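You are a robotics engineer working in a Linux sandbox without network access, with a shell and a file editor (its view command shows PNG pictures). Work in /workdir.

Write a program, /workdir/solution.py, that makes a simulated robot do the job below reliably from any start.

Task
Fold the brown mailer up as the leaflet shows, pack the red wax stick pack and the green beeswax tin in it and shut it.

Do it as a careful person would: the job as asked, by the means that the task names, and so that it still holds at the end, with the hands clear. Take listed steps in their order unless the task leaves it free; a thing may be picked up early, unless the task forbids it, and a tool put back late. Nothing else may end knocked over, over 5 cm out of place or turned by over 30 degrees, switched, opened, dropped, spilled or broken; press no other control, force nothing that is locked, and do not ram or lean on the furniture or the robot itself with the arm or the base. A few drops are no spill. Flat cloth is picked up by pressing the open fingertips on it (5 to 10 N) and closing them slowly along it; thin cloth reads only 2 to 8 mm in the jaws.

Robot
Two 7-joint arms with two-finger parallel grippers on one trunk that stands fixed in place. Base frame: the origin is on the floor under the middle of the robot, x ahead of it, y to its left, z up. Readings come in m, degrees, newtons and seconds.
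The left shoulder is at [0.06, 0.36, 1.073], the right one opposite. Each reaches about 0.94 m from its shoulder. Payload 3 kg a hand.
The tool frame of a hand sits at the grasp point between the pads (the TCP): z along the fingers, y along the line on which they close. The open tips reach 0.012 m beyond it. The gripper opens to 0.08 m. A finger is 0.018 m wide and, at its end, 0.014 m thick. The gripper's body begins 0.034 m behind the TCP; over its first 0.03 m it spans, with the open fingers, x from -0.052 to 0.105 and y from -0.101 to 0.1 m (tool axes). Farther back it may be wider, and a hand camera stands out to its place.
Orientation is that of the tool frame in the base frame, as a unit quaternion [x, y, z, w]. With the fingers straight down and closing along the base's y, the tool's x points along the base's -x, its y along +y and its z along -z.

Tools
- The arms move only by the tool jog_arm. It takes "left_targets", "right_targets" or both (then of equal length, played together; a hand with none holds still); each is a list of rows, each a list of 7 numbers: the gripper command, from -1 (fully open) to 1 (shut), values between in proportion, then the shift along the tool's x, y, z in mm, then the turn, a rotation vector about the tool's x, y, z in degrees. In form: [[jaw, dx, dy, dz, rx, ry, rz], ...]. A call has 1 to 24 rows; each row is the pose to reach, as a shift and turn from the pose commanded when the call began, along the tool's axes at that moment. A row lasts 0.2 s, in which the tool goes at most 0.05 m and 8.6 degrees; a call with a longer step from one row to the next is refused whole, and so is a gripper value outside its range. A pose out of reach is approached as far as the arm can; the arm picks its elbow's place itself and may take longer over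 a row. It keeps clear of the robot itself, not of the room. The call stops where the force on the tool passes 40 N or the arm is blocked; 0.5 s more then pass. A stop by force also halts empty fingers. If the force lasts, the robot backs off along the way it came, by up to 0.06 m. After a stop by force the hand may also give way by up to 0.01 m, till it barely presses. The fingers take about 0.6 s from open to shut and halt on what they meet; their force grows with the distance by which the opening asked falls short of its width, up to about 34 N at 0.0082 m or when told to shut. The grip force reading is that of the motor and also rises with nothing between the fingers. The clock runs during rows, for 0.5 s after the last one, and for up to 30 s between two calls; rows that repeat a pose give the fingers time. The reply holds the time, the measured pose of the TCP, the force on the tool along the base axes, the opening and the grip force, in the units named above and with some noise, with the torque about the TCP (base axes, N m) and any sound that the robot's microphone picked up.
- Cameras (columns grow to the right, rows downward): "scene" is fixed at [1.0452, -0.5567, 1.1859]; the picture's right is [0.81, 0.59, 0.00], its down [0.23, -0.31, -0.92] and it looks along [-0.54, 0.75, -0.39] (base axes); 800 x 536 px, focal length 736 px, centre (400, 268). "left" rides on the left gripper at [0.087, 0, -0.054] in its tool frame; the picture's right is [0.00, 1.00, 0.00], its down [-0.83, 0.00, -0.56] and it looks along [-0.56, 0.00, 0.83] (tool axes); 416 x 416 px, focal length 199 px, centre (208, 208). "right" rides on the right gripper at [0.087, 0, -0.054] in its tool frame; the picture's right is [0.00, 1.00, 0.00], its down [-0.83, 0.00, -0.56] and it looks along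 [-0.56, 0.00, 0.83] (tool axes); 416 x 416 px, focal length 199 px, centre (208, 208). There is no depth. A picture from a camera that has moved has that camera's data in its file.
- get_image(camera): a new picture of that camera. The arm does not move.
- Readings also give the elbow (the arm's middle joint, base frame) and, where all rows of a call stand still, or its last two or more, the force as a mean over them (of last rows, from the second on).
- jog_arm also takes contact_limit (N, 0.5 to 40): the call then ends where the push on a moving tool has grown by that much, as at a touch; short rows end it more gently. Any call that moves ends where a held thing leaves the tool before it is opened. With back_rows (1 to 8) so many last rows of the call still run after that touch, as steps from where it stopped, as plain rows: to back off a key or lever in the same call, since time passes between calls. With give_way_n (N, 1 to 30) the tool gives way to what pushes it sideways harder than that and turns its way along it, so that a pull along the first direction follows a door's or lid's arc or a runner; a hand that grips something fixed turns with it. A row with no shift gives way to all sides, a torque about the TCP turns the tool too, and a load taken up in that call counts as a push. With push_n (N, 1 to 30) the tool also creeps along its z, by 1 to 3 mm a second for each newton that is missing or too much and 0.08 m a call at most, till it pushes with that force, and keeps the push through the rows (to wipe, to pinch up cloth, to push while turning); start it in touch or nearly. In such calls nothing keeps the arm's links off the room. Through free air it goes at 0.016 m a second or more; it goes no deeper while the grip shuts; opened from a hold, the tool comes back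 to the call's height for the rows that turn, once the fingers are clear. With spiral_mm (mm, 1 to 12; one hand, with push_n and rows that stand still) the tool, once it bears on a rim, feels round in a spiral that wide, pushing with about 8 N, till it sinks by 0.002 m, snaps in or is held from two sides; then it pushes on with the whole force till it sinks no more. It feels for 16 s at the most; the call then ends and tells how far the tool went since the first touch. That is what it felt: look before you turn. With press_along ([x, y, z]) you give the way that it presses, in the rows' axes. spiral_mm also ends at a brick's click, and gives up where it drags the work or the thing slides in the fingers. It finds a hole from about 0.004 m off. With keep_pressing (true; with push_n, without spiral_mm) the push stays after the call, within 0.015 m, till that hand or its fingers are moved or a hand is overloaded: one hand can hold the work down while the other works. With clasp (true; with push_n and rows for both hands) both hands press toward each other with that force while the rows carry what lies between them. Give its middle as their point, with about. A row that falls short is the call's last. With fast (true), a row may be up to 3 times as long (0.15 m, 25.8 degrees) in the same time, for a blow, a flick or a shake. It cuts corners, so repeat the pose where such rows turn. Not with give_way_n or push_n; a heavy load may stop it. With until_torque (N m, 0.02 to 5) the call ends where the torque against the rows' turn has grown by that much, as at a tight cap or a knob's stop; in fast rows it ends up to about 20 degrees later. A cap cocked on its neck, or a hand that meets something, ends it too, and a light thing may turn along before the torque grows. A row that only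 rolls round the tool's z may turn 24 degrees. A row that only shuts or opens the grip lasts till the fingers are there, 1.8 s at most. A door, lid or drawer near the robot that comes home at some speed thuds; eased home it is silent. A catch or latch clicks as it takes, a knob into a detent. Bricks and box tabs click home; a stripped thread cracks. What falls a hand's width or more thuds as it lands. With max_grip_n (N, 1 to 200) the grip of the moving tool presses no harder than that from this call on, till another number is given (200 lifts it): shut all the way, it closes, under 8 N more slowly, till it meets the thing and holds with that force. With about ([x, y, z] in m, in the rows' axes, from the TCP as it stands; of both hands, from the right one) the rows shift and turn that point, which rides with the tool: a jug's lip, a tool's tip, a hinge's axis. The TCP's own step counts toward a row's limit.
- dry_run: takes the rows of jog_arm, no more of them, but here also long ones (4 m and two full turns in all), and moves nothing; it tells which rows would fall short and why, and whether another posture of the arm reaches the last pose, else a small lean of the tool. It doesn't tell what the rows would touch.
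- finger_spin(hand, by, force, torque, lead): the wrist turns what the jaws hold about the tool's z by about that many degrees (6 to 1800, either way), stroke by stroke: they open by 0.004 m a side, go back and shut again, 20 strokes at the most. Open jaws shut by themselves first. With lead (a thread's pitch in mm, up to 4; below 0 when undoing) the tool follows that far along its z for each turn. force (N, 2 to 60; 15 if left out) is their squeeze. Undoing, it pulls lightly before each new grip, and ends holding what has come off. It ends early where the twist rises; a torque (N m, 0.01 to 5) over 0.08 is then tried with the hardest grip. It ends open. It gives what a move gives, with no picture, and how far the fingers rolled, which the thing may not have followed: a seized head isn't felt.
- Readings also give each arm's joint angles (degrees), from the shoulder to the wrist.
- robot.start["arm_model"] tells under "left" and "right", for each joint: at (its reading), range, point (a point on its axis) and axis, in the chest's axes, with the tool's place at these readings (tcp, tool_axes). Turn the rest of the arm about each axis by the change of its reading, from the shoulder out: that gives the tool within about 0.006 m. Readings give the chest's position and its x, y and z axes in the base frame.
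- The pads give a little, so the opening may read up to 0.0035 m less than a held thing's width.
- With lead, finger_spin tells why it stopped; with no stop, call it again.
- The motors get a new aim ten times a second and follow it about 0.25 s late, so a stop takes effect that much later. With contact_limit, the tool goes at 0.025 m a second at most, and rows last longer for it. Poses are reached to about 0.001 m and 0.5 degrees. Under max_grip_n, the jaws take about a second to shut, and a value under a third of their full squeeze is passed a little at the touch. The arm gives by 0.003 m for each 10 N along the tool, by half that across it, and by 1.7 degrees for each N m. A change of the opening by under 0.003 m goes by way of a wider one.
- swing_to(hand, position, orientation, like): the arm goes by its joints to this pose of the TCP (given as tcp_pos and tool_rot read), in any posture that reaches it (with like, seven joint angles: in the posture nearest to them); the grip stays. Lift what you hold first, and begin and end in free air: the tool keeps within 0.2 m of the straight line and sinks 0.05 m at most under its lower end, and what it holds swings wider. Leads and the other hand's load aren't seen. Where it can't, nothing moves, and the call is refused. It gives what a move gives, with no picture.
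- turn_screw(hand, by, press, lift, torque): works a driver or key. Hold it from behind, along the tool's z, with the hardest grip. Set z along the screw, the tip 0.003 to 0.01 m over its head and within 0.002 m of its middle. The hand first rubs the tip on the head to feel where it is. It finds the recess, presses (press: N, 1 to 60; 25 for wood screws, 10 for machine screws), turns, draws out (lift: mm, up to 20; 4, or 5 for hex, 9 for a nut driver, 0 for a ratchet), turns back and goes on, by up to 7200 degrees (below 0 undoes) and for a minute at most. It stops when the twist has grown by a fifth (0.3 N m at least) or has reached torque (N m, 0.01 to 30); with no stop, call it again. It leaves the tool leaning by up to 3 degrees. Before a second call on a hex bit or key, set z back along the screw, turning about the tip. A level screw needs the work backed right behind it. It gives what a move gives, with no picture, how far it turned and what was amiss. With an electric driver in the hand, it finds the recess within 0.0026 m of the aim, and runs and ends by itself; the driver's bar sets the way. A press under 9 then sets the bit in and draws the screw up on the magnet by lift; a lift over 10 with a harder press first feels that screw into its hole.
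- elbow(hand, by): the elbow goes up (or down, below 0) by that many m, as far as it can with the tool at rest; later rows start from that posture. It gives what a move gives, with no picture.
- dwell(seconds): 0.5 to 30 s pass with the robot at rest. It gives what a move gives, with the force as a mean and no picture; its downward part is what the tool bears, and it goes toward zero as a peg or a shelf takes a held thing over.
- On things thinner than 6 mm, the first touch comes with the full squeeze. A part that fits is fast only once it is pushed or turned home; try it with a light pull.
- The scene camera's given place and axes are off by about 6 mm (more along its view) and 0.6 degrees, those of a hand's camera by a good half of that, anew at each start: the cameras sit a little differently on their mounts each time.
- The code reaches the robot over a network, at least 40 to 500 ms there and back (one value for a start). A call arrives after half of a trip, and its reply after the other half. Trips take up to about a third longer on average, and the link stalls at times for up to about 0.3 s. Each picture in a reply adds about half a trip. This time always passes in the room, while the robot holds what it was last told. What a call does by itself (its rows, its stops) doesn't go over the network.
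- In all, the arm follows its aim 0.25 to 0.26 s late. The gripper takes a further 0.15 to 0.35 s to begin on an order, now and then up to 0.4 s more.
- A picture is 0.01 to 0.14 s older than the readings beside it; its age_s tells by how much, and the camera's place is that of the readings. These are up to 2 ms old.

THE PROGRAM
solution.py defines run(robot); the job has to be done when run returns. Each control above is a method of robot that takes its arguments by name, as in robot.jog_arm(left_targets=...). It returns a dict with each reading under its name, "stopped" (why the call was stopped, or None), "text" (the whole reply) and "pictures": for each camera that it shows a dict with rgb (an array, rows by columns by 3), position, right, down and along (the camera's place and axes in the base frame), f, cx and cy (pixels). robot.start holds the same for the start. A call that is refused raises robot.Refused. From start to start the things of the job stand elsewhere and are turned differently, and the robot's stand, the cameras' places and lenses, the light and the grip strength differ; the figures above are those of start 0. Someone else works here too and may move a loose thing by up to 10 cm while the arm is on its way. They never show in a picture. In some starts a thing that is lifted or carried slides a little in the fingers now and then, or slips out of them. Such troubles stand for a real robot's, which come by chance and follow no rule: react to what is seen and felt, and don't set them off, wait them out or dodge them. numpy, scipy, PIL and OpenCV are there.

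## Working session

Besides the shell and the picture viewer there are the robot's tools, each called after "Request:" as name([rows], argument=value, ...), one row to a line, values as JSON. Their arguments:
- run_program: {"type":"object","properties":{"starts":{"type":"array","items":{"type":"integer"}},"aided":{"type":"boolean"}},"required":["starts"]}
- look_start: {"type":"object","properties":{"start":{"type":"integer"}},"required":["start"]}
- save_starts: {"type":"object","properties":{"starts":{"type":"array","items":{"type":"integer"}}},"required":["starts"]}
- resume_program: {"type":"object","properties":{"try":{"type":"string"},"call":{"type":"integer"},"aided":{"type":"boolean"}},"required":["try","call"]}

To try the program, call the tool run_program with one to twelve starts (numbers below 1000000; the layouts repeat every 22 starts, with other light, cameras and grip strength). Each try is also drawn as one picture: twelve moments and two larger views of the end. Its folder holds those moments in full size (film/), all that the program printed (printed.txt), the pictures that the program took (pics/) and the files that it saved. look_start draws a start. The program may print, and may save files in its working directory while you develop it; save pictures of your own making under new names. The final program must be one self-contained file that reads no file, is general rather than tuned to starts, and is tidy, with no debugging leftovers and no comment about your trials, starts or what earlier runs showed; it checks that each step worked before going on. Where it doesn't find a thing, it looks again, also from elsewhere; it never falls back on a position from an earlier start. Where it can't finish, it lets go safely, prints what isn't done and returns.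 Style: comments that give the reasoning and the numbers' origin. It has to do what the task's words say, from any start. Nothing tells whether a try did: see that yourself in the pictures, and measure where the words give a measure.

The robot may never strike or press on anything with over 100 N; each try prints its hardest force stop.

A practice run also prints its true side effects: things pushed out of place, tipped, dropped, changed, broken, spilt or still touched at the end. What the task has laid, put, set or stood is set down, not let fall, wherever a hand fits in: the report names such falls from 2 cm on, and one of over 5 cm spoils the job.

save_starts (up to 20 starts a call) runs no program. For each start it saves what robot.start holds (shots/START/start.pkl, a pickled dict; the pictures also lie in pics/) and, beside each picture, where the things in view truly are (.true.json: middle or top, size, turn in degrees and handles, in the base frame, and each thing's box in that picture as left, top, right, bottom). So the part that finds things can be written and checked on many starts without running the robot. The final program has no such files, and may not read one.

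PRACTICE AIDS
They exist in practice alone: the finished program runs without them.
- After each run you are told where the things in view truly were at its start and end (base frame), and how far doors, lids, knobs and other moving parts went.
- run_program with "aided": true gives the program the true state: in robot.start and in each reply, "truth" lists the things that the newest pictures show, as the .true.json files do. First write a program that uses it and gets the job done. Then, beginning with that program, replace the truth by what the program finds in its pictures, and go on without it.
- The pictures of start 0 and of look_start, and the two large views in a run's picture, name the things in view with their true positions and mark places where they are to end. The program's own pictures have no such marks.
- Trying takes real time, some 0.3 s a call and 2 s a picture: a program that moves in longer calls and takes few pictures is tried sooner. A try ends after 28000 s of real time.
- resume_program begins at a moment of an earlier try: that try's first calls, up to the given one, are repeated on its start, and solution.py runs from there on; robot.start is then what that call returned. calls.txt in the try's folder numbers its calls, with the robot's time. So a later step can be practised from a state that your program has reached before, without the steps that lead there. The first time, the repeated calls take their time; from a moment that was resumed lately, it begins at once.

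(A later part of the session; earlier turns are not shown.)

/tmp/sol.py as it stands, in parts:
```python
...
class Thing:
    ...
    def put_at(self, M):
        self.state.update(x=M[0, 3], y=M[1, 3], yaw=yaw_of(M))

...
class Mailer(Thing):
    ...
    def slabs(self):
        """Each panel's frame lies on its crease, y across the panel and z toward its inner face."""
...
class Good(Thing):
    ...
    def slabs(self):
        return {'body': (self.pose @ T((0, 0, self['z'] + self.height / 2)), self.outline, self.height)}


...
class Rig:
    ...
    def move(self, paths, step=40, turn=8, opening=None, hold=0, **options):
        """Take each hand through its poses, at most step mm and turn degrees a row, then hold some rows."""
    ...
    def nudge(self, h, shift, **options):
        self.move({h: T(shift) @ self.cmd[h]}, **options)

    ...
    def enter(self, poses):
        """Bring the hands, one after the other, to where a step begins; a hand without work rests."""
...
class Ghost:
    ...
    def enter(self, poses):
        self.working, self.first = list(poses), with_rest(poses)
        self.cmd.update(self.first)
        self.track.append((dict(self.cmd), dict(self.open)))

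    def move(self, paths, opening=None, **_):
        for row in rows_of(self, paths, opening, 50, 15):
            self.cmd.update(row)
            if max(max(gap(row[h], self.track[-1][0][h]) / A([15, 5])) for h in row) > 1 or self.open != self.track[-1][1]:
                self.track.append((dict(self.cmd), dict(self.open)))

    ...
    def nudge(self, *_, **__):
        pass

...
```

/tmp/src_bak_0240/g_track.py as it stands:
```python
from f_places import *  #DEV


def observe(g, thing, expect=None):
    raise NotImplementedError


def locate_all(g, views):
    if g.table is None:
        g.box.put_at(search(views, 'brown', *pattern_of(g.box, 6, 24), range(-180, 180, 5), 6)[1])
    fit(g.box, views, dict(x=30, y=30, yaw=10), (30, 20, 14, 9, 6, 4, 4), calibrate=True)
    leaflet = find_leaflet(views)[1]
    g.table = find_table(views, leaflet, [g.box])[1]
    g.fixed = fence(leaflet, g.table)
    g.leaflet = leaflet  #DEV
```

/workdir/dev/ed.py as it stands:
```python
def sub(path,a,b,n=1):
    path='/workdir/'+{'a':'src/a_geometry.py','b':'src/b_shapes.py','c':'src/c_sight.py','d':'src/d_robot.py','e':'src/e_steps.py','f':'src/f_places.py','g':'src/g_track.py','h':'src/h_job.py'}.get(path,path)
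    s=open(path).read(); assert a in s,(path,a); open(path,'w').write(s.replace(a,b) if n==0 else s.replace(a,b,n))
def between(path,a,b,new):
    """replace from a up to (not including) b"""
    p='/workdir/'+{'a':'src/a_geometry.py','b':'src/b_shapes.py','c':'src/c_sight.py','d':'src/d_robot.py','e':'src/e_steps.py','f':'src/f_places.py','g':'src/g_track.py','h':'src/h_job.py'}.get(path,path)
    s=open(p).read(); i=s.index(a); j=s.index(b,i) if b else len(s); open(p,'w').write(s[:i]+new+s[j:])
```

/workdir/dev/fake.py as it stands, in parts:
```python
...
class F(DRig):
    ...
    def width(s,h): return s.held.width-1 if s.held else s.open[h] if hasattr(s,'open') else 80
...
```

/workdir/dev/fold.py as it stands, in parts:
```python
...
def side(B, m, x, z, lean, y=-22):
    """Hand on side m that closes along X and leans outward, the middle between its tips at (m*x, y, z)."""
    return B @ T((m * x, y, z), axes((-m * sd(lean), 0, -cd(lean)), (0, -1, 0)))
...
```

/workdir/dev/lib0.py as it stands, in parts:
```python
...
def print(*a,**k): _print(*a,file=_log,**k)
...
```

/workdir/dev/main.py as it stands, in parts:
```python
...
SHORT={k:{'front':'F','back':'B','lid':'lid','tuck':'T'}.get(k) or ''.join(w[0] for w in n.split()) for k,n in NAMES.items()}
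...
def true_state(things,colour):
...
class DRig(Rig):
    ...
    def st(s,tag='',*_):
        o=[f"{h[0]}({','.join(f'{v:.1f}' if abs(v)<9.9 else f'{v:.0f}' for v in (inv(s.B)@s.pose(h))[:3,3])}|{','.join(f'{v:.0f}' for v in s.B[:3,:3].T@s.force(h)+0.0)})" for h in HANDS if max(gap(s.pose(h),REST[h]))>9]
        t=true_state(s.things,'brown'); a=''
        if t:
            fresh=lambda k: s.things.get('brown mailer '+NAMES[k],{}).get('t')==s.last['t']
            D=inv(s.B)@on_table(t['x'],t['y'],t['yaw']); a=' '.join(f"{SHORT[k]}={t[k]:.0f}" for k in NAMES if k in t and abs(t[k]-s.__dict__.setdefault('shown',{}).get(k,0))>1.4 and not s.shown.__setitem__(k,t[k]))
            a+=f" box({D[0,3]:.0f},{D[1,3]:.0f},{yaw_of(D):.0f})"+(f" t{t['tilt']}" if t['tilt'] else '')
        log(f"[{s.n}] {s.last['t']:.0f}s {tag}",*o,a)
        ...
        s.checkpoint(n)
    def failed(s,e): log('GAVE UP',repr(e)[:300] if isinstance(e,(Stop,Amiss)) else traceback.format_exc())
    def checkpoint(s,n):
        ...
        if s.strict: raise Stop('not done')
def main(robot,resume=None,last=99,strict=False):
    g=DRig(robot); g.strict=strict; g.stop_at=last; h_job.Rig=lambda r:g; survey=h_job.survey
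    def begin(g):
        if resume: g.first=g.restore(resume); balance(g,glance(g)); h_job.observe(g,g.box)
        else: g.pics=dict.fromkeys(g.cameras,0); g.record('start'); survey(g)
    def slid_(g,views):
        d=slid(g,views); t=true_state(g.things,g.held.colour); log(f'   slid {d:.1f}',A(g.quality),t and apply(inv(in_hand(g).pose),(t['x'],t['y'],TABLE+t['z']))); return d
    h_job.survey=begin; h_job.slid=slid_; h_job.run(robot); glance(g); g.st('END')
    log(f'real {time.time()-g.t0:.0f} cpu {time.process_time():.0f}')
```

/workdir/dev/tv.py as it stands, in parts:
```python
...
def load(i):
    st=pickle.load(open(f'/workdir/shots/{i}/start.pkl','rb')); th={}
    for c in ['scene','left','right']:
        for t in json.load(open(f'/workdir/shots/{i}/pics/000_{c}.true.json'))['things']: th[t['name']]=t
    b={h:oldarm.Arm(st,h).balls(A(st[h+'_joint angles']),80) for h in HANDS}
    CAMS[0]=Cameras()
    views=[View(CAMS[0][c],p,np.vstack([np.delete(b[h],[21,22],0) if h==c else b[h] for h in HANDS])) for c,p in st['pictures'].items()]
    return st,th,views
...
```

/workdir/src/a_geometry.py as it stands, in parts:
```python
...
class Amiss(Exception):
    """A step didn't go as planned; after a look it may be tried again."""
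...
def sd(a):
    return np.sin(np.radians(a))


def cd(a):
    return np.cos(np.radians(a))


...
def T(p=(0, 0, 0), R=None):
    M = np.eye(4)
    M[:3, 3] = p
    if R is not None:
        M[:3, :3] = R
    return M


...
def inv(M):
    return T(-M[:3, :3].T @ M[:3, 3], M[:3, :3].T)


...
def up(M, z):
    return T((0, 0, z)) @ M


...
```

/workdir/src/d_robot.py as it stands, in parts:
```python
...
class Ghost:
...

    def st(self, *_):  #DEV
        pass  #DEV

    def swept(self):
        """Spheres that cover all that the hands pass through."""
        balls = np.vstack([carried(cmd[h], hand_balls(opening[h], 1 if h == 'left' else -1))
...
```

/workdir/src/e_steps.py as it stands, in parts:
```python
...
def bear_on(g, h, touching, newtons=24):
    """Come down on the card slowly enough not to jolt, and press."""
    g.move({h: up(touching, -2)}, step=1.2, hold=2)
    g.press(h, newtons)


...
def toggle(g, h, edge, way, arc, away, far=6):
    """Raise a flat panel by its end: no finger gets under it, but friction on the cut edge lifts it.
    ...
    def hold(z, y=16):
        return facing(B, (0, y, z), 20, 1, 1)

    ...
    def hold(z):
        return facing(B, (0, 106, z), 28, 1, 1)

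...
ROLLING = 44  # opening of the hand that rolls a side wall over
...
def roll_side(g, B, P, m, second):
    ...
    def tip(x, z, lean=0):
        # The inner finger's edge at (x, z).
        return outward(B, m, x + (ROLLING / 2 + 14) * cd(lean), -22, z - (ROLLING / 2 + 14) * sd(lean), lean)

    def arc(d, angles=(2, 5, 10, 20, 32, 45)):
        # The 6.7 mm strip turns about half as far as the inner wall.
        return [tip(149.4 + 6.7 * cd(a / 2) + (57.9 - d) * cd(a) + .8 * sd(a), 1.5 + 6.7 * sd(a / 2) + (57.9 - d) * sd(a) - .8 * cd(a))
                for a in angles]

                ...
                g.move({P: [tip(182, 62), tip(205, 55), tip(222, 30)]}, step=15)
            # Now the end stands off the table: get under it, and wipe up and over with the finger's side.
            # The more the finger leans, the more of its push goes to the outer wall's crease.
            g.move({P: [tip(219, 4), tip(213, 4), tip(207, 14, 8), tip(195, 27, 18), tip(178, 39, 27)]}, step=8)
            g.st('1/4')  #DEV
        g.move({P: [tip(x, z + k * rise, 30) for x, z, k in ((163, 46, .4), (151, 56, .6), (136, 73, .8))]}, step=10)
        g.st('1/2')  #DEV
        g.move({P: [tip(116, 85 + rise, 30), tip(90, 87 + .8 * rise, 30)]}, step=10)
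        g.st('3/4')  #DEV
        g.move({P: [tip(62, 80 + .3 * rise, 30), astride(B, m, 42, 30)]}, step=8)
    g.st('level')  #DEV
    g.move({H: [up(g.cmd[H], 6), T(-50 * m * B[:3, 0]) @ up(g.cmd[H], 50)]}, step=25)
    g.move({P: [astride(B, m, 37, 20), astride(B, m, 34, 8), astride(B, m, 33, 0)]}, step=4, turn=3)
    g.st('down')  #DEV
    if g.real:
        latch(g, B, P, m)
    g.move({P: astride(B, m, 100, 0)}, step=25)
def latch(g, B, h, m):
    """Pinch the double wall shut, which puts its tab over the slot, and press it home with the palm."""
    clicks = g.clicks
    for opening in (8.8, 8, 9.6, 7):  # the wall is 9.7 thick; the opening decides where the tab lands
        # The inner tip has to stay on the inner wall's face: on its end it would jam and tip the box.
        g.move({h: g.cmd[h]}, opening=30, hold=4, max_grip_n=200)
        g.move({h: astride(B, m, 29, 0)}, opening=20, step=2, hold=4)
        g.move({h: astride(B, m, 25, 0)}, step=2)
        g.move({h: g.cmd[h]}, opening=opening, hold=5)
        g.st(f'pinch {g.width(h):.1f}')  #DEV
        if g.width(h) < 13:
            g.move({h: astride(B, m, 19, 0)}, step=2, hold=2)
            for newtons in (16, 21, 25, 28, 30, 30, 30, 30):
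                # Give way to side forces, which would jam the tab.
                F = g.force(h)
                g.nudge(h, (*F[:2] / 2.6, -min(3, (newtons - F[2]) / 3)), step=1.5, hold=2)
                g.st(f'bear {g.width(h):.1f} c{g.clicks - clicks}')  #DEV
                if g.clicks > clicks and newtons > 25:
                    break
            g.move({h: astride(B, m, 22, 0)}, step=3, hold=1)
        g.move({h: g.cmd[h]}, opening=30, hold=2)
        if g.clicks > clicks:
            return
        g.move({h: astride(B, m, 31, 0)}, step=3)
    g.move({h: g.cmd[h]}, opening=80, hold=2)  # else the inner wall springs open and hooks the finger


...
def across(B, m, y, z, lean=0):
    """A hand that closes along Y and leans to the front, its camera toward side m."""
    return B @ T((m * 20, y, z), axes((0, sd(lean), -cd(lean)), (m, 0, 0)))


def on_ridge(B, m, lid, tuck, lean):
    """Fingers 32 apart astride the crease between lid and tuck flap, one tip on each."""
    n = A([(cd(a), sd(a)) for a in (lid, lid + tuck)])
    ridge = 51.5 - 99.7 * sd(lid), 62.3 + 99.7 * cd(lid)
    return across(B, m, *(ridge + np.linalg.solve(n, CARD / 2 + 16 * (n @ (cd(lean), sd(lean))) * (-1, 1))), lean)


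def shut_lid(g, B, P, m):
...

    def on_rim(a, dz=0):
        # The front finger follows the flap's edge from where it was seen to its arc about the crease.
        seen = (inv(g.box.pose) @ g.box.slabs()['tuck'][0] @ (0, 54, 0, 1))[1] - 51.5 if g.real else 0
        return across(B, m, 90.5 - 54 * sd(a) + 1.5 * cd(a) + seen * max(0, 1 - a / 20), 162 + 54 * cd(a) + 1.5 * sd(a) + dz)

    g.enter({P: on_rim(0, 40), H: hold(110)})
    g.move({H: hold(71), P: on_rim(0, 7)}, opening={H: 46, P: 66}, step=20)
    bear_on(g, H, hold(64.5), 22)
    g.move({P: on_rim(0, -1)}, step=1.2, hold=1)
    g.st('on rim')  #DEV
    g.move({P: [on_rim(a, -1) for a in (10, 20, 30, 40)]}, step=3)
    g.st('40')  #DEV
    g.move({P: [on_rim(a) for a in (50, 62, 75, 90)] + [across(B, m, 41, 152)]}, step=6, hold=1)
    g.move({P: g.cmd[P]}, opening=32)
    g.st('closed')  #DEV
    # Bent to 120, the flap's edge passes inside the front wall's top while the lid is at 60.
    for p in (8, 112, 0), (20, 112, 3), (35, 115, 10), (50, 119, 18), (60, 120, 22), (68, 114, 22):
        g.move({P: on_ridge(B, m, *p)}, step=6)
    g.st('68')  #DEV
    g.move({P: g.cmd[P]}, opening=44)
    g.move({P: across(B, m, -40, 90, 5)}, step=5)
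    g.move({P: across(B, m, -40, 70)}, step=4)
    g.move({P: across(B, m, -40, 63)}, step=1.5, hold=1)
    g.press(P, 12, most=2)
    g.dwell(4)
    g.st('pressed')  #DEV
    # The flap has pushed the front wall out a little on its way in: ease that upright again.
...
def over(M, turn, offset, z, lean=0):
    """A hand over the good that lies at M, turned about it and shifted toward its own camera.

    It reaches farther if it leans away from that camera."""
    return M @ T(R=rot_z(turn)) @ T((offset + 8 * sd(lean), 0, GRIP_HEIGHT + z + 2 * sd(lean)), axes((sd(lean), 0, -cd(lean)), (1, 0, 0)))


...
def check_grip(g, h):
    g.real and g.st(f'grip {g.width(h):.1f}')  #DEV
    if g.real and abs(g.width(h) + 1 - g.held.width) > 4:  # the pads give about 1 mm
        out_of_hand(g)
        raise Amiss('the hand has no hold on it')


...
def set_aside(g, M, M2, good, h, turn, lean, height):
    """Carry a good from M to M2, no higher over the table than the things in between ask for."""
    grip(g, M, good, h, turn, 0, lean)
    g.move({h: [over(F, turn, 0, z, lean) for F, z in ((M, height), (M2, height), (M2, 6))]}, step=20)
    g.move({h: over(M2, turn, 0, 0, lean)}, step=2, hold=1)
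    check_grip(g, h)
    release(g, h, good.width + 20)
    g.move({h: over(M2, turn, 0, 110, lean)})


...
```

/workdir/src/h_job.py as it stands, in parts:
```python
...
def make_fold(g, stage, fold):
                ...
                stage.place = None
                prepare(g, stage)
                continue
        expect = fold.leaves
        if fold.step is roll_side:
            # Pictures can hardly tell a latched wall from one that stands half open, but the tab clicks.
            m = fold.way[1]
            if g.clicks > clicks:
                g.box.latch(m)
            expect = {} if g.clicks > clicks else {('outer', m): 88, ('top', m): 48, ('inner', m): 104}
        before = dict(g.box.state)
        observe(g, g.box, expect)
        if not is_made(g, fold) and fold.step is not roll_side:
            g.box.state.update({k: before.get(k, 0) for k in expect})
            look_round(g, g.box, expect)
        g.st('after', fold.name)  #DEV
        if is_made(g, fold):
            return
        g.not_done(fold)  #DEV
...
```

```bash
cd /workdir/dev; cp -r ../src /tmp/src_bak_0450; python3 - <<'EOF'
from ed import *
# latch: leave early when there is no wall between the fingers
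sub('e',"""        g.st(f'pinch {g.width(h):.1f}')  #DEV
        if g.width(h) < 13:""","""        g.st(f'pinch {g.width(h):.1f}')  #DEV
        if opening == 8.8 and g.width(h) < 9.4:
            break  # the wall, which springs open by 1 mm or more at first, is not between the fingers
        if g.width(h) < 13:""")
sub('e',"""    g.move({h: g.cmd[h]}, opening=80, hold=2)  # else""","""    g.move({h: g.cmd[h]}, opening=80, hold=2)  # else""")
sub('h',"""                g.box.latch(m)
""","""                g.box.latch(m)
                g.box.put_at(g.box.pose @ T((-15 * m, 0, 0)))  # the pinch has drawn the wall to the hand's middle
""")
sub('e',"""    g.move({h: over(M2, turn, 0, 0, lean)}, step=2, hold=1)
    check_grip(g, h)""","""    with contextlib.suppress(Amiss):  # if it has slid in the fingers, it meets the table early
        g.move({h: over(M2, turn, 0, 0, lean)}, step=2, hold=1, contact_limit=6)
    check_grip(g, h)""")
sub('e',"((M, height), (M2, height), (M2, 6))","((M, height), (M2, height), (M2, 12))")
between('e',"    def on_rim(a, dz=0):","    g.st('68')",'''    def on_rim(a, dz=0):
        # The front finger follows the flap's edge from where it was seen to its arc about the crease.
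        return across(B, m, 90.5 - 54 * sd(a) + 1.5 * cd(a) + seen * max(0, 1 - a / 20), 162 + 54 * cd(a) + 1.5 * sd(a) + dz)

    begun = g.real and g.box['tuck'] > 45  # by an attempt that was broken off
    seen = (inv(g.box.pose) @ g.box.slabs()['tuck'][0] @ (0, 54, 0, 1))[1] - 51.5 if g.real and not begun else 0
    # Bent to 120, the flap's edge passes inside the front wall's top while the lid is at 60.
    stops = (8, 112, 0), (20, 112, 3), (35, 115, 10), (50, 119, 18), (60, 120, 22), (68, 114, 22)
    g.enter({P: on_rim(0, 40), H: hold(110)})
    g.move({H: hold(71), P: on_rim(0, 40 if begun else 7)}, opening={H: 46, P: 32 if begun else 66}, step=20)
    bear_on(g, H, hold(64.5), 22)
    if begun:
        stops = [p for p in stops if p[0] > g.box['lid'] - 8]
        g.move({P: up(on_ridge(B, m, *stops[0]), 50) if stops else across(B, m, -40, 170)})
    else:
        g.move({P: on_rim(0, -1)}, step=1.2, hold=1)
        g.st('on rim')  #DEV
        g.move({P: [on_rim(a, -1) for a in (10, 20, 30, 40)]}, step=3)
        g.st('40')  #DEV
        g.move({P: [on_rim(a) for a in (50, 62, 75, 90)] + [across(B, m, 41, 152)]}, step=6, hold=1)
        g.move({P: g.cmd[P]}, opening=32)
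        g.st('closed')  #DEV
    for p in stops:
        g.move({P: on_ridge(B, m, *p)}, step=6)
        g.fault(p)  #DEV
''')
sub('d',"""    def st(self, *_):  #DEV
        pass  #DEV
""","""    def st(self, *_):  #DEV
        pass  #DEV

    fault = st  #DEV
""")
sub('dev/main.py',"    def failed(s,e):","""    faults=[]
    def fault(s,p):
        if p in s.faults: s.faults.remove(p); raise Amiss('injected')
    def failed(s,e):""")
sub('dev/main.py',"strict=False):\n    g=DRig(robot);","strict=False,faults=[]):\n    g=DRig(robot); g.faults=list(faults);")
EOF
grep -n "seen = " ../src/e_steps.py; head -20 ../src/a_geometry.py; ./S "resume='/workdir/runs/078_start9/cp10.pkl', last=12"; (./F 17 20 21 0 2 4 > /tmp/F1.txt &) 
```

```text
441:    seen = (inv(g.box.pose) @ g.box.slabs()['tuck'][0] @ (0, 54, 0, 1))[1] - 51.5 if g.real and not begun else 0
"""Folds the brown mailer, packs the wax sticks and the beeswax in it and shuts it.

Lengths are in mm, angles in degrees, forces in N. A hand's pose is that of the middle of its
fingertips' end. The mailer's frame B lies on the table under the middle of its base, with X to the
right and Y toward the lid; m = -1 stands for its left side and m = +1 for its right.

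The card springs back by about 40 % of a bend, so every crease is bent well past the angle at which
it is to rest. The blank slides at under 1 N, so one hand holds it down while the other folds.
"""
import contextlib
import copy
import functools
import itertools
import re

import cv2
import numpy as np
from scipy.linalg import block_diag
from scipy.ndimage import map_coordinates
from scipy.spatial.transform import Rotation
```

Request:
resume_program(try="078_start9", call=357, aided=true)

```text
start 9: the program ran to its end; ended at 916 s after 140 calls; force stops 1, the hardest at 40 N; side effects: none; picture: runs/080_start9/film.png
truly, at the start (base frame, m): brown mailer middle [0.627, -0.113, 0.741], turned -40.0 degrees; red wax stick pack middle [0.672, 0.199, 0.748], turned -142.0 degrees; brown mailer inside top [0.629, -0.11, 0.743], turned -40.0 degrees; green beeswax tin middle [0.492, 0.111, 0.749], turned 91.0 degrees; brown mailer right front ear middle [0.657, -0.244, 0.741], turned to -0.0 degrees (shut 90.0, open 0.0); brown mailer front wall middle [0.574, -0.176, 0.741], turned to -0.0 degrees (shut 90.0, open 0.0); brown mailer right outer wall middle [0.718, -0.19, 0.741], turned to -0.0 degrees (shut 90.0, open 0.0); brown mailer right wall top middle [0.744, -0.212, 0.741], turned to -0.0 degrees (shut 90.0, open 0.0); brown mailer right inner wall middle [0.769, -0.233, 0.741], turned to -0.0 degrees (shut 90.0, open 0.0); brown mailer right back ear middle [0.761, -0.121, 0.741], turned to 0.0 degrees (shut 90.0, open 0.0); brown mailer left front ear middle [0.492, -0.106, 0.741], turned to -0.0 degrees (shut 90.0, open 0.0); brown mailer back wall middle [0.679, -0.05, 0.741], turned to -0.0 degrees (shut 90.0, open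 0.0); brown mailer left outer wall middle [0.535, -0.037, 0.741], turned to -0.0 degrees (shut 90.0, open 0.0); brown mailer left wall top middle [0.509, -0.015, 0.741], turned to -0.0 degrees (shut 90.0, open 0.0); brown mailer right lid wing middle [0.807, -0.053, 0.741], turned to 0.0 degrees (shut 90.0, open 0.0); brown mailer left back ear middle [0.596, 0.017, 0.741], turned to 0.0 degrees (shut 90.0, open 0.0)
truly, at the end (base frame, m): brown mailer middle [0.6, -0.027, 0.741], turned -75.0 degrees; red wax stick pack middle [0.645, 0.253, 0.748], turned -172.0 degrees; green beeswax tin middle [0.55, 0.244, 0.749], turned 91.0 degrees; brown mailer left lid wing middle [0.631, 0.084, 0.852], turned to 0.3 degrees (shut 90.0, open 0.0); brown mailer right wall top middle [0.622, -0.109, 0.803], turned to 88.3 degrees (shut 90.0, open 0.0); brown mailer right lid wing middle [0.682, -0.108, 0.852], turned to 0.1 degrees (shut 90.0, open 0.0); brown mailer left wall top middle [0.579, 0.056, 0.802], turned to 91.5 degrees (shut 90.0, open 0.0); brown mailer right outer wall middle [0.623, -0.112, 0.772], turned to 89.5 degrees (shut 90.0, open 0.0); brown mailer right inner wall middle [0.621, -0.106, 0.773], turned to 91.0 degrees (shut 90.0, open 0.0); brown mailer left outer wall middle [0.578, 0.059, 0.772], turned to 89.5 degrees (shut 90.0, open 0.0); brown mailer front wall middle [0.55, -0.04, 0.772], turned to 88.0 degrees (shut 90.0, open 0.0); brown mailer left inner wall middle [0.58, 0.052, 0.773], turned to 87.8 degrees (shut 90.0, open 0.0); brown mailer left back ear middle [0.608, 0.063, 0.772], turned to 89.4 degrees (shut 90.0, open 0.0); brown mailer tuck flap middle [0.66, -0.011, 0.929], turned to 1.0 degrees (shut 90.0, open 0.0)
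truly, parts that move: brown mailer right front ear turns from 90 (shut) to 0 (open) degrees: -0 at the start, -0 to 92.1 on the way, 89.4 at the end; brown mailer front wall turns from 90 (shut) to 0 (open) degrees: -0 at the start, -0 to 92 on the way, 88 at the end; brown mailer right outer wall turns from 90 (shut) to 0 (open) degrees: -0 at the start, -0.1 to 90.4 on the way, 89.5 at the end; brown mailer right wall top turns from 90 (shut) to 0 (open) degrees: -0 at the start, -1 to 90 on the way, 88.3 at the end; brown mailer right inner wall turns from 90 (shut) to 0 (open) degrees: -0 at the start, -0 to 138.9 on the way, 91 at the end; brown mailer right back ear turns from 90 (shut) to 0 (open) degrees: 0 at the start, 0 to 92.1 on the way, 89.4 at the end; brown mailer left front ear turns from 90 (shut) to 0 (open) degrees: -0 at the start, -0 to 129.9 on the way, 89.4 at the end; brown mailer back wall turns from 90 (shut) to 0 (open) degrees: -0 at the start, -0 to 89 on the way, 86.5 at the end
```

```bash
cd /workdir; cut -c1-210 runs/080_start9/log.txt | head -90; cat /tmp/F1.txt
```

```text
  <1> see brown q0.93,351 err(-1.8,-0.0,-0.2) lfe91/0
[6] CHECKPOINT 10
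[6] == roll_side m30 ['left', -1, False] [593. -16. -75.] real 9
  routes [('left', 49, 140, 70), ('right', 40, 70, 70)]
  <2> see brown q0.94,362 err(-0.6,0.4,-0.5)
[28] 719s squeeze 5.7 l(-250,-21,0.9|-11,-1,4) r(159,1.2,5.8|6,-7,25) F=84 B=89 lfe=91 lbe=87 rfe=92 rbe=92 box(1,1,0)
[30] 723s toggled l(-233,-22,42|-13,-1,10) r(160,1.3,5.7|7,-6,25) lwt=7 liw=37 box(1,1,0)
[33] 730s 1/4 l(-211,-22,23|-2,-1,-1) r(160,1.4,5.7|4,-5,26) low=2 liw=51 box(1,1,0)
[34] 732s 1/2 l(-168,-21,65|-1,1,0) r(160,1.7,5.7|3,-6,25) B=83 low=14 lwt=12 liw=79 row=6 box(1,1,-1) t6
[35] 734s 3/4 l(-121,-23,79|-2,-0,0) r(160,1.8,5.7|3,-5,25) B=88 lwt=6 liw=87 row=1 box(0,2,-1) t1
[36] 736s level l(-72,-23,53|-1,0,2) r(159,1.8,5.7|4,-5,24) low=11 lwt=9 liw=141 box(0,2,-1)
[38] 741s down l(-69,-21,33|0,0,1) r(206,0.2,44|-0,-0,-0) low=1 lwt=6 liw=144 box(4,1,-1)
[42] 748s pinch 8.2 l(-69,-21,25|-0,0,-0) r(206,0.2,44|-0,-0,-0) lfe=97 low=5 lwt=0 liw=84 box(11,3,0)
  <3> see brown q0.90,298 err(-3.1,0.7,-0.0) low0/5 lwt0/0 liw85/84
[47] 751s after l(-68,-23,99|-1,0,-0) r(206,1.1,44|0,-0,0) lfe=91 box(11,3,0)
NOT DONE the left side wall
[47] == roll_side m30 ['left', -1, False] [599. -24. -75.] real 96
  routes [('left', 38, 70, 0), ('right', 42, 0, 70)]
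  <4> see brown q0.89,334 err(0.8,0.2,-0.1)
[62] 780s pinched l(-156,-23,36|-1,-0,0) r(160,0.3,5.9|-0,-7,22) liw=86 box(-1,-0,0)
[63] 784s lifted l(-107,-22,100|-2,0,0) r(160,0.6,5.9|-0,-6,21) B=86 low=73 liw=18 box(-1,-0,0) t1
[65] 787s freed l(-126,-22,134|-0,-0,-0) r(160,0.7,5.9|-0,-4,20) low=35 liw=56 box(-1,-0,0)
[67] 792s 1/2 l(-168,-21,66|0,0,-0) r(160,0.8,5.9|0,-5,21) low=40 box(-1,-0,0)
[68] 794s 3/4 l(-122,-21,78|1,-1,0) r(160,0.8,5.9|-1,-5,22) low=56 liw=76 box(-1,-0,0)
  [69] STOP stopped in row 5 (left hand): limit at 40 N 
[71] 800s level l(-73,-22,54|-1,-0,2) r(161,1.2,5.7|2,-8,28) low=81 liw=102 box(4,1,0)
[73] 804s down l(-63,-22,51|-3,-5,39) r(208,-1.2,49|-0,0,-0) F=92 lfe=130 lbe=89 low=87 liw=111 box(8,1,0)
[77] 817s pinch 9.9 l(-70,-23,24|-0,-0,0) r(208,-0.7,48|-0,-0,0) F=89 lfe=90 low=90 liw=123 box(15,1,0)
  [79] STOP stopped in row 4 (left hand): the held thing left the tool; the commanded pose is now the measured one
[80] 822s bear 9.1 c0 l(-69,-22,20|1,1,8) r(208,-0.8,48|-1,0,-0) liw=116 box(16,0,0)
[81] 823s bear 9.2 c0 l(-69,-22,20|-4,-1,15) r(208,-0.9,48|0,0,-0) liw=112 box(16,0,0)
  [82] heard: click
[82] 825s bear 9.3 c1 l(-70,-22,19|1,1,18) r(208,-0.9,48|-0,0,-0) liw=100 box(16,0,0) t1
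[83] 826s bear 9.6 c1 l(-69,-22,18|-3,-2,21) r(208,-1.0,48|0,-0,-0) liw=95 box(16,1,0) t1
  <5> see brown q0.98,330 err(-1.9,0.4,-0.1)
[89] 831s after l(-69,-22,99|-0,0,1) r(208,-0.6,48|-0,0,0) lwt=84 box(16,0,0)
[89] CHECKPOINT 11
[89] == roll_side m30 ['right', 1, True] [604. -41. -75.] real 204
  routes [('left', 39, 70, 0), ('right', 44, 0, 0)]
  <6> see brown q0.95,323 err(-1.6,0.2,-0.4)
[108] 862s squeeze 5.2 l(-129,-21,62|-9,-2,22) r(252,-22,1.0|10,-0,0) lbe=91 lwt=92 liw=88 box(2,-0,0)
[110] 866s toggled l(-129,-21,62|-8,-2,21) r(233,-22,44|9,-4,6) rwt=12 riw=35 box(2,-0,0)
[113] 872s 1/4 l(-128,-21,62|-8,0,21) r(211,-23,24|1,1,0) rwt=8 riw=53 box(3,-0,0)
[114] 874s 1/2 l(-128,-21,62|-6,-1,21) r(168,-22,57|1,1,1) row=29 rwt=11 riw=70 box(3,-0,0)
[115] 876s 3/4 l(-128,-21,62|-7,-2,22) r(122,-23,70|1,-1,1) row=59 riw=73 box(3,1,0)
[116] 878s level l(-128,-21,62|-6,-1,21) r(73,-21,53|2,-0,3) row=90 riw=88 box(3,1,0)
[118] 884s down l(-179,-24,101|-1,0,-0) r(69,-22,33|1,0,1) rfe=90 rbe=89 row=88 rwt=9 riw=126 box(-1,1,0)
  [120] STOP stopped in row 6 (right hand): the held thing left the tool; the commanded pose is now the measured one
[123] 893s pinch 9.8 l(-179,-24,101|0,-0,-0) r(69,-21,26|1,-0,3) row=90 rwt=57 riw=121 box(-16,1,0)
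[125] 896s bear 9.8 c0 l(-179,-24,101|-0,0,-0) r(70,-21,21|1,-1,14) rwt=60 riw=119 box(-15,1,0)
[126] 898s bear 9.1 c0 l(-179,-24,101|-0,0,-0) r(71,-21,21|1,1,15) rwt=63 riw=117 box(-15,1,0) t1
  [127] heard: click
[127] 899s bear 9.9 c1 l(-179,-24,101|0,0,0) r(71,-21,19|3,-4,19) rwt=80 riw=100 box(-15,1,0) t1
[128] 901s bear 10.0 c1 l(-179,-24,101|0,0,0) r(71,-21,18|2,1,22) B=84 rwt=90 riw=90 box(-15,1,0) t2
  <7> see brown q0.95,297 err(-0.3,0.5,-0.2)
[134] 906s after l(-179,-24,101|1,0,0) r(70,-19,102|0,0,1) B=86 rwt=88 box(-15,-0,0)
  routes [('left', 39, 0, 0), ('right', 36, 70, 0)]
[140] 915s END lbe=89 box(-15,-0,0)
real 318 cpu 15
TROUBLE the wax stick pack is out of reach
17 g(16,16,508,16) Stop('there is no room to work on the mailer') [[530.0, -15.0, -45.0], [485.0, -30.0, -50.0], [575.0, -60.0, -75.0], [575.0, -60.0, -75.0]]  29s
TROUBLE the wax stick pack is out of reach
20 g(20,20,348,104) drbyfr17* Stop('there is no room to work on the mailer') [[598.0, -69.0, -128.0], [515.0, -45.0, -130.0], [605.0, -30.0, -110.0], [605.0, -30.0, -110.0]]  46s
0 seas17 r(33,15,150,69) seas16 g(21,21,23,150)** foea19 sqwa16 drbysi16* piup16 lain14 piup16 lain14 fowi14 fowi14  28s
2 g(49,12,480,22)** foea14 foea10 rosi15 drbysi17* piup17 lain14 lain14 fowi14 fowi14  35s
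4 seas16 r(65,64,28,36) seas16 g(156,156,29,46)* raba16* foea19 foea12 piup17 lain14 piup17 lain14 fowi14 fowi14  31s
TROUBLE the mailer is out of reach
21 r(25,12,443,55) g(24,16,58,152) slbl13* stfr17 crfr5 Stop('the right back ear would not fold') [[470.0, -15.0, -55.0], [470.0, -15.0, -55.0], [470.0, -15.0, -55.0], [560.0, 30.0, -95.0]]  174s
```

```bash
cd /workdir; diff <(sed -n '/^def roll_side/,/^def latch/p' /tmp/src_bak_0330/e_steps.py) <(sed -n '/^def roll_side/,/^def latch/p' src/e_steps.py); for s in 1 3 5 6 8 9 16 18 19; do grep -E "1/4|1/2|3/4|level" runs/078_start$s/log.txt | head -4 | sed -E 's/ r\([^)]*\)//' | cut -c1-110 | tr '\n' ';' | sed -E 's/\[[0-9]+\] [0-9]+s //g'; echo; done
```

```text
29,37c29,46
<         g.move({P: tip(223, 30)}, opening=ROLLING)
<         g.nudge(H, 2.6 * m * B[:3, 0], step=1)
<         if not g.real or g.box['inner', m] < 22:
<             d = toggle(g, P, tip(214, 0), -m * B[:3, 0], arc, [tip(215, 50), tip(225, 30)])
<             g.move({P: arc(d, (58, 70))}, step=8, hold=1)
<             g.move({P: [tip(182, 62), tip(205, 55), tip(222, 30)]}, step=15)
<         # Now the end stands off the table: get under it, and wipe up and over with the finger's side.
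<         g.move({P: [tip(219, 4), tip(213, 4), tip(207, 13, 5), tip(195, 24, 12), tip(178, 33, 18), tip(163, 41, 22)]}, step=8)
<         g.move({P: [tip(x, z + k * rise, lean) for x, z, k, lean in ((151, 54, .4, 25), (136, 73, .8, 28), (116, 85, 1, 30), (90, 87, .8, 30))]}, step=10)
---
>         raised = g.box['top', m] + g.box['inner', m] if g.real else 0
>         if raised > 62:
>             lift_by_inner_wall(g, B, P, m)
>             g.move({P: [tip(205, 135), tip(195, 50, 22)]}, step=20)
>         else:
>             g.move({P: tip(223, 30)}, opening=ROLLING)
>             g.nudge(H, 2.6 * m * B[:3, 0], step=1)
>             if raised < 25:
>                 d = toggle(g, P, tip(214, 0), -m * B[:3, 0], arc, [tip(215, 50), tip(225, 30)])
>                 g.move({P: arc(d, (58, 70))}, step=8, hold=1)
>                 g.move({P: [tip(182, 62), tip(205, 55), tip(222, 30)]}, step=15)
>             # Now the end stands off the table: get under it, and wipe up and over with the finger's side.
>             # The more the finger leans, the more of its push goes to the outer wall's crease.
>             g.move({P: [tip(219, 4), tip(213, 4), tip(207, 14, 8), tip(195, 27, 18), tip(178, 39, 27)]}, step=8)
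>             g.st('1/4')  #DEV
>         g.move({P: [tip(x, z + k * rise, 30) for x, z, k in ((163, 46, .4), (151, 56, .6), (136, 73, .8))]}, step=10)
>         g.st('1/2')  #DEV
>         g.move({P: [tip(116, 85 + rise, 30), tip(90, 87 + .8 * rise, 30)]}, step=10)
3/4 l(-121,-22,80|0,0,0) B=86 low=58 lwt=8 liw=69 row=2 box(-0,1,0) t2;level l(-72,-22,53|-1,0,1) B=88 lbe=90 low=90 lwt=12 liw=89 row=-0 box(-0,1,0);3/4 l(-129,-20,61|-5,-1,21) row=67 rwt=9 riw=62 box(1,1,-1);level l(-129,-20,61|-5,-2,23) rbe=90 row=90 rwt=12 riw=88 box(1,1,-1);
3/4 l(-120,-22,81|-1,-0,1) B=86 low=53 liw=75 row=3 box(1,-1,1) t3;level l(-72,-22,54|-0,0,0) B=89 low=86 liw=92 row=-0 box(1,-1,1);3/4 l(-129,-20,62|-5,-2,23) row=67 rwt=10 riw=61 box(2,-1,1);level l(-129,-20,62|-6,-3,23) row=90 rwt=14 riw=85 box(2,-1,1);
3/4 l(-121,-22,79|-1,0,-1) B=88 low=61 lwt=8 liw=66 row=2 box(-1,0,0) t2;level l(-71,-22,54|-0,0,2) B=90 low=90 lwt=12 liw=88 row=-0 box(-1,0,0);3/4 l(-127,-21,62|-5,-1,22) row=63 rwt=10 riw=66 box(2,-0,1);level l(-127,-21,62|-5,-2,22) row=90 rwt=12 riw=88 box(2,-0,1);
3/4 l(-121,-23,80|-1,0,1) B=87 low=60 liw=64 row=2 box(2,1,0) t2;level l(-72,-22,54|-1,1,3) B=89 lbe=90 low=90 lwt=12 liw=88 row=-0 box(2,1,0);3/4 l(-127,-21,62|-6,-1,24) row=66 rwt=9 riw=64 box(3,0,0);level l(-127,-21,62|-6,-1,24) rbe=90 row=90 rwt=12 riw=86 box(3,0,0);
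3/4 l(-121,-22,80|-1,1,1) B=88 low=63 lwt=8 liw=62 row=2 box(-0,0,-0) t2;level l(-72,-22,55|-1,0,2) B=90 lbe=90 low=90 lwt=12 liw=86 row=-0 box(-0,0,-0);3/4 l(-129,-21,62|-5,-2,21) row=62 riw=67 box(1,0,-1);level l(-129,-21,62|-5,-2,20) row=90 riw=89 box(1,0,-1);
3/4 l(-121,-22,80|-2,-0,0) B=86 low=9 lwt=2 liw=93 row=2 box(1,0,-0) t3;level l(-72,-22,54|-2,-1,1) B=89 low=12 lwt=9 liw=141 row=-0 box(1,0,-0);3/4 l(-122,-24,79|-0,0,0) low=6 liw=96 box(-1,-0,0);level l(-72,-23,54|-0,0,-0) low=9 liw=143 box(-1,-0,0);
3/4 l(-121,-22,80|-1,-0,0) B=87 low=61 lwt=8 liw=64 row=2 box(0,1,-0) t2;level l(-72,-22,54|-0,0,2) B=89 lbe=90 low=90 lwt=12 liw=88 row=-0 box(0,2,-0);3/4 l(-127,-22,62|-6,-0,24) row=63 rwt=10 riw=66 box(2,1,-0);level l(-127,-22,62|-5,-2,24) row=90 rwt=12 riw=87 box(2,1,-0);
3/4 l(-120,-21,79|-0,-1,-1) B=87 low=64 liw=62 row=2 box(-1,1,-1) t1;level l(-72,-22,55|-1,0,1) low=90 lwt=12 liw=86 row=-0 box(-1,1,-1);3/4 l(-128,-20,62|-7,-3,27) row=64 rwt=10 riw=67 box(1,2,0);level l(-128,-20,62|-6,-2,26) row=90 rwt=12 riw=89 box(1,2,0);
3/4 l(-122,-22,80|-1,-0,0) B=87 low=63 lwt=8 liw=62 row=2 box(0,0,0) t2;level l(-72,-22,54|-0,1,2) B=89 lbe=90 low=90 lwt=12 liw=88 row=-0 box(0,0,0);3/4 l(-128,-21,63|-6,-1,24) row=65 rwt=9 riw=66 box(1,0,1);level l(-128,-21,63|-5,-1,23) row=90 rwt=12 riw=88 box(1,0,1);
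```

```bash
cd /workdir; python3 - <<'EOF'
import pickle,sys
sys.path.insert(0,'dev'); import os; os.chdir('/tmp')
import main
for s in (1,3,5,6,8,9,16,18,19):
    recs=pickle.load(open(f'/workdir/runs/078_start{s}/recs.pkl','rb'))
    r=[r for r in recs if r['step']=='roll_side'][0]
    st=main.true_state(r['things'],'brown')
    print(s,{main.SHORT.get(k,k):round(v,1) for k,v in st.items() if k in main.SHORT and abs(v)>.5})
EOF
```

```text
Traceback (most recent call last):
  File "<stdin>", line 3, in <module>
ModuleNotFoundError: No module named 'main'
```

```bash
cd /workdir; python3 - <<'EOF'
import pickle,sys
sys.path.insert(0,'/workdir/dev'); import os; os.chdir('/tmp')
import main
for s in (1,3,5,6,8,9,16,18,19):
    recs=pickle.load(open(f'/workdir/runs/078_start{s}/recs.pkl','rb'))
    r=[r for r in recs if r['step']=='roll_side'][0]
    st=main.true_state(r['things'],'brown')
    print(s,' '.join(f"{main.SHORT[k]}={v:.1f}" for k,v in st.items() if k in main.SHORT and abs(v)>.5))
EOF
grep -A12 "== roll_side" runs/078_start9/log.txt | cut -c1-200 | head -10;grep -A12 "== roll_side" runs/078_start3/log.txt | cut -c1-200 | head -8
```

```text
1 F=85.1 B=87.6 T=1.1 lfe=91.2 lbe=86.9 rfe=92.2 rbe=87.4 rwt=-0.8 riw=0.8
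3 F=89.0 B=88.7 lid=0.7 T=1.2 lfe=89.1 lbe=89.9 lwt=-0.7 liw=0.7 rfe=89.2 rbe=89.0 rwt=-0.8 riw=0.8
5 F=88.4 B=89.6 T=1.1 lfe=92.6 lbe=88.7 lwt=-0.9 liw=0.8 rfe=90.4 rbe=89.7 rwt=-0.8 riw=0.7
6 F=87.2 B=89.2 lid=0.6 T=1.2 lfe=91.1 lbe=87.5 lwt=-0.9 liw=0.8 rfe=90.0 rbe=88.5 rwt=-0.7 riw=0.6
8 F=86.1 B=89.6 T=1.1 lfe=92.0 lbe=88.0 lwt=-0.8 liw=0.8 rfe=88.8 rbe=90.7 rwt=-0.7 riw=0.7
9 F=86.0 B=88.8 T=1.2 lfe=90.0 lbe=88.0 lwt=-0.6 rfe=91.4 rbe=90.5 rwt=-0.7 riw=0.7
16 F=87.0 B=88.8 T=1.1 lfe=92.1 lbe=88.2 lwt=-0.8 liw=0.7 rfe=90.3 rbe=88.9 rwt=-0.8 riw=0.7
18 F=86.6 B=88.5 lid=0.6 T=1.2 lfe=92.1 lbe=88.7 lwt=-0.8 liw=0.7 rfe=90.1 rbe=88.8 rwt=-0.7 riw=0.6
19 F=87.8 B=89.2 lid=0.7 T=1.2 lfe=91.1 lbe=87.5 lwt=-0.8 liw=0.8 rfe=90.0 rbe=89.5 rwt=-0.8 riw=0.8
[357] == roll_side m30 ['left', -1, False] [591. -17. -76.] real 1372
  routes [('left', 50, 140, 70), ('right', 58, 140, 70)]
  <45> see brown q0.63,243 moved err(-1.0,0.8,0.2)
[379] 720s squeeze 6.5 l(-249,-22,1.1|-11,-1,4) r(159,1.1,5.7|4,-5,25)  box(0,0,-0)
[381] 724s toggled l(-232,-22,42|-13,-1,10) r(159,1.2,5.7|5,-6,25) lwt=7 liw=36 box(1,0,-0)
[385] 735s 3/4 l(-121,-22,80|-2,-0,0) r(159,1.6,5.6|4,-5,26) B=86 low=9 lwt=2 liw=93 row=2 box(1,0,-0) t3
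[386] 737s level l(-72,-22,54|-2,-1,1) r(159,1.7,5.6|4,-5,25) B=89 low=12 lwt=9 liw=141 row=-0 box(1,0,-0)
[388] 742s down l(-68,-22,32|-1,0,1) r(205,-2.4,46|1,1,0) B=87 low=1 lwt=6 liw=145 box(4,0,-0)
[392] 750s pinch 8.2 l(-69,-22,25|-0,0,0) r(205,-2.4,46|0,0,0) lfe=95 low=4 lwt=1 liw=89 box(12,1,1)
[394] 753s bear 8.2 c0 l(-69,-22,16|0,-0,2) r(205,-2.4,46|0,0,0) lfe=93 low=-0 liw=94 box(12,1,1)
[305] == roll_side m30 ['left', -1, False] [596.  62. -74.] real 1141
  routes [('left', 39, 70, 140), ('right', 58, 140, 70)]
  <33> see brown q0.88,394 err(-0.7,1.6,-0.5)
[328] 613s squeeze 6.9 l(-249,-22,0.6|-10,-1,1) r(159,1.4,6.0|4,-8,25)  box(1,-1,1)
[330] 617s toggled l(-232,-21,42|-11,-1,8) r(160,1.7,5.6|5,-6,24) lwt=10 liw=34 box(1,-1,1)
[334] 627s 3/4 l(-120,-22,81|-1,-0,1) r(160,1.9,5.6|4,-6,24) B=86 low=53 liw=75 row=3 box(1,-1,1) t3
[335] 629s level l(-72,-22,54|-0,0,0) r(160,1.9,5.6|4,-5,24) B=89 low=86 liw=92 row=-0 box(1,-1,1)
[337] 634s down l(-69,-21,33|0,0,-1) r(206,-0.1,44|-0,1,-1) liw=126 box(1,0,-0)
```

```bash
cd /workdir/dev; python3 - <<'EOF'
from ed import *
between('e',"            g.move({P: [tip(205, 135), tip(195, 50, 22)]}, step=20)","        g.st('3/4')",'''            g.move({P: [tip(205, 135), tip(195, 50, 22), tip(163, 50, 28)]}, step=15)
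        else:
            g.move({P: tip(223, 30)}, opening=ROLLING)
            g.nudge(H, 2.6 * m * B[:3, 0], step=1)
            if raised < 25:
                d = toggle(g, P, tip(214, 0), -m * B[:3, 0], arc, [tip(215, 50), tip(225, 30)])
                g.move({P: arc(d, (58, 70))}, step=8, hold=1)
                g.move({P: [tip(182, 62), tip(205, 55), tip(222, 30)]}, step=15)
            # Now the end stands off the table: get under it, and wipe up and over with the finger's side.
            g.move({P: [tip(219, 4), tip(213, 4), tip(207, 13, 5), tip(195, 24, 12), tip(178, 33, 18), tip(163, 41, 22)]}, step=8)
        g.move({P: [tip(x, z + k * rise, lean) for x, z, k, lean in ((151, 54, .4, 25), (136, 73, .8, 28), (116, 85, 1, 30), (90, 87, .8, 30))]}, step=10)
''')
sub('e',"""        if opening == 8.8 and g.width(h) < 9.4:
            break  # the wall, which springs open by 1 mm or more at first, is not between the fingers""","""        if opening == 8.8 > g.width(h):
            break  # the wall is not between the fingers""")
EOF
python3 - <<'EOF'
import cv2,numpy as np
im=np.hstack([cv2.imread(f'/tmp/plan{i}.png') for i in (17,20,21)])
cv2.imwrite('/workdir/pics/v.png',cv2.resize(im,None,fx=1.7,fy=1.7,interpolation=cv2.INTER_NEAREST))
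EOF
```

```text
(no output)
```

View /workdir/pics/v.png

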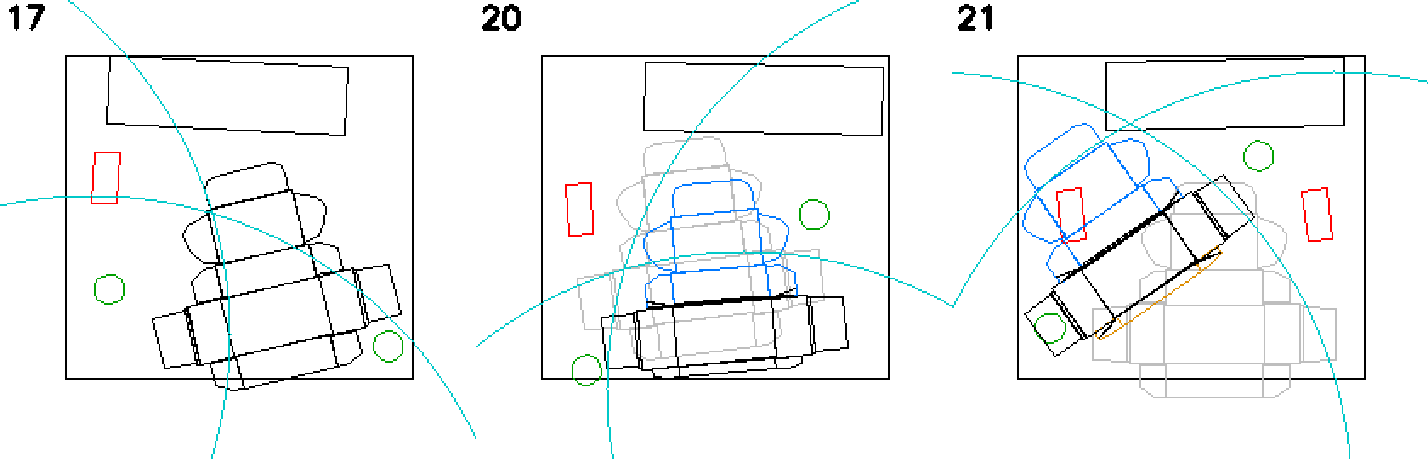

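```bash
cd /workdir; ls shots/17 shots/17/pics; python3 - <<'EOF'
import cv2,numpy as np,glob
ims=[cv2.resize(cv2.imread(glob.glob(f'/workdir/shots/{i}/pics/*scene.png')[0]),None,fx=.65,fy=.65,interpolation=cv2.INTER_AREA) for i in (17,20,21)]
cv2.imwrite('/workdir/pics/v.png',np.hstack(ims))
EOF
cd dev; cat tp.py | head -30; export OMP_NUM_THREADS=1; (timeout 200 python3 fake.py v 17 | uniq | cut -c1-200 | head -30) & (timeout 200 python3 fake.py v 20 | uniq| cut -c1-200 | tail -30 > /tmp/20.txt) ; wait; cat /tmp/20.txt
```

```text
shots/17:
pics
start.pkl

shots/17/pics:
000_left.json
000_left.png
000_left.true.json
000_right.json
000_right.png
000_right.true.json
000_scene.json
000_scene.png
000_scene.true.json
import sys,pickle,json,time; sys.path.insert(0,'/workdir/src')
from f_places import *
np.set_printoptions(precision=0,suppress=True,linewidth=180)
tables=pickle.load(open('/workdir/dev/tables.pkl','rb'))
class R: pass
def setup(i):
    r=R(); r.start=pickle.load(open(f'/workdir/shots/{i}/start.pkl','rb')); th={}
    for c in ['scene','left','right']:
        for t in json.load(open(f'/workdir/shots/{i}/pics/000_{c}.true.json'))['things']: th[t['name']]=t
    g=Rig(r); L,g.table=tables[i]; g.fixed=fence(L,g.table); g.lines=[]; g.note=lambda *a: g.lines.append(' '.join(map(str,a)).strip())
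    for t,n in zip((g.box,*g.goods),('brown mailer','red wax stick pack','green beeswax tin')): t.put_at(on_table(*A(th[n]['centre'][:2])*1000,th[n]['yaw']))
    return g
if __name__=='__main__':
  for i in map(int,sys.argv[2:]):
    g=setup(i); here=g.box.pose; o=f'{i:2d}'; t=time.time()
    for st in make_stages():
        g.lines=[]; b=find_place(g,st,here); same=st.place is here; here=st.place
        o+=f" | {b:.0f} {'=' if same else A([*here[:2,3],yaw_of(here)])} n{len(g.lines)-1}"
        if sys.argv[1]=='v': print(*g.lines,sep='; ')
    print(' '.join(o.split()),f'{time.time()-t:.0f}s',flush=True)
  routes [('left', 103, 0, 0), ('right', 190, 0, 0)]
  routes [('left', 41, 0, 0), ('right', 215, 0, 0)]
   here [ 672. -209.  -32.] [-99]
   spot (530, -15, -45) 0.1 [28]
   here [530. -15. -45.] [29, 9, 6]
   spot (485, -30, -50) 0.1 [24, 25, 47]
   here [485. -30. -50.] [-99, -99, -99, -99, 5, -99, -99, -99]
   spot (575, -60, -75) 0.5 [27, 26, 22, 18, 21, 29, 30, 30]
   here [575. -60. -75.] [14, 14, 50]
Trouble: the wax stick pack is out of reach
TROUBLE the wax stick pack is out of reach
  routes [('left', 36, 0, 140), ('right', 164, 0, 0)]
== set_aside 22 ['right', 0, 0, 12]
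  routes [('right', 90, 0, 0)]
   aside green now 16 then 16 apart 508 edge 16
Trouble: the wax stick pack is out of reach
TROUBLE the wax stick pack is out of reach
  routes [('right', 83, 0, 0)]
Trouble: the wax stick pack is out of reach
TROUBLE the wax stick pack is out of reach
  routes []
Trouble: the wax stick pack is out of reach
TROUBLE the wax stick pack is out of reach
  routes []
Trouble: the wax stick pack is out of reach
TROUBLE the wax stick pack is out of reach
  routes []
Trouble: the wax stick pack is out of reach
TROUBLE the wax stick pack is out of reach
  routes []
== crease_back 42 ['right', -1]
  routes [('left', 39, 0, 0)]
Trouble: the wax stick pack is out of reach
TROUBLE the wax stick pack is out of reach
  routes [('left', 44, 0, 0), ('right', 66, 0, 0)]
Trouble: the wax stick pack is out of reach
TROUBLE the wax stick pack is out of reach
  routes []
Trouble: the wax stick pack is out of reach
TROUBLE the wax stick pack is out of reach
  routes []
Trouble: the wax stick pack is out of reach
TROUBLE the wax stick pack is out of reach
  routes []
Trouble: the wax stick pack is out of reach
TROUBLE the wax stick pack is out of reach
  routes []
Trouble: the wax stick pack is out of reach
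TROUBLE the wax stick pack is out of reach
  routes []
Trouble: the wax stick pack is out of reach
TROUBLE the wax stick pack is out of reach
  routes []
Trouble: the wax stick pack is out of reach
TROUBLE the wax stick pack is out of reach
  routes []
Trouble: the wax stick pack is out of reach
TROUBLE the wax stick pack is out of reach
  routes []
20 1 1 stfr29 seas23 g(20,20,348,104) drbyfr17* stba20 raba27 crba42 Stop('there is no room to work on the mailer') [[598.0, -69.0, -128.0], [515.0, -45.0, -130.0], [605.0, -30.0, -110.0], [605.0, -30
```

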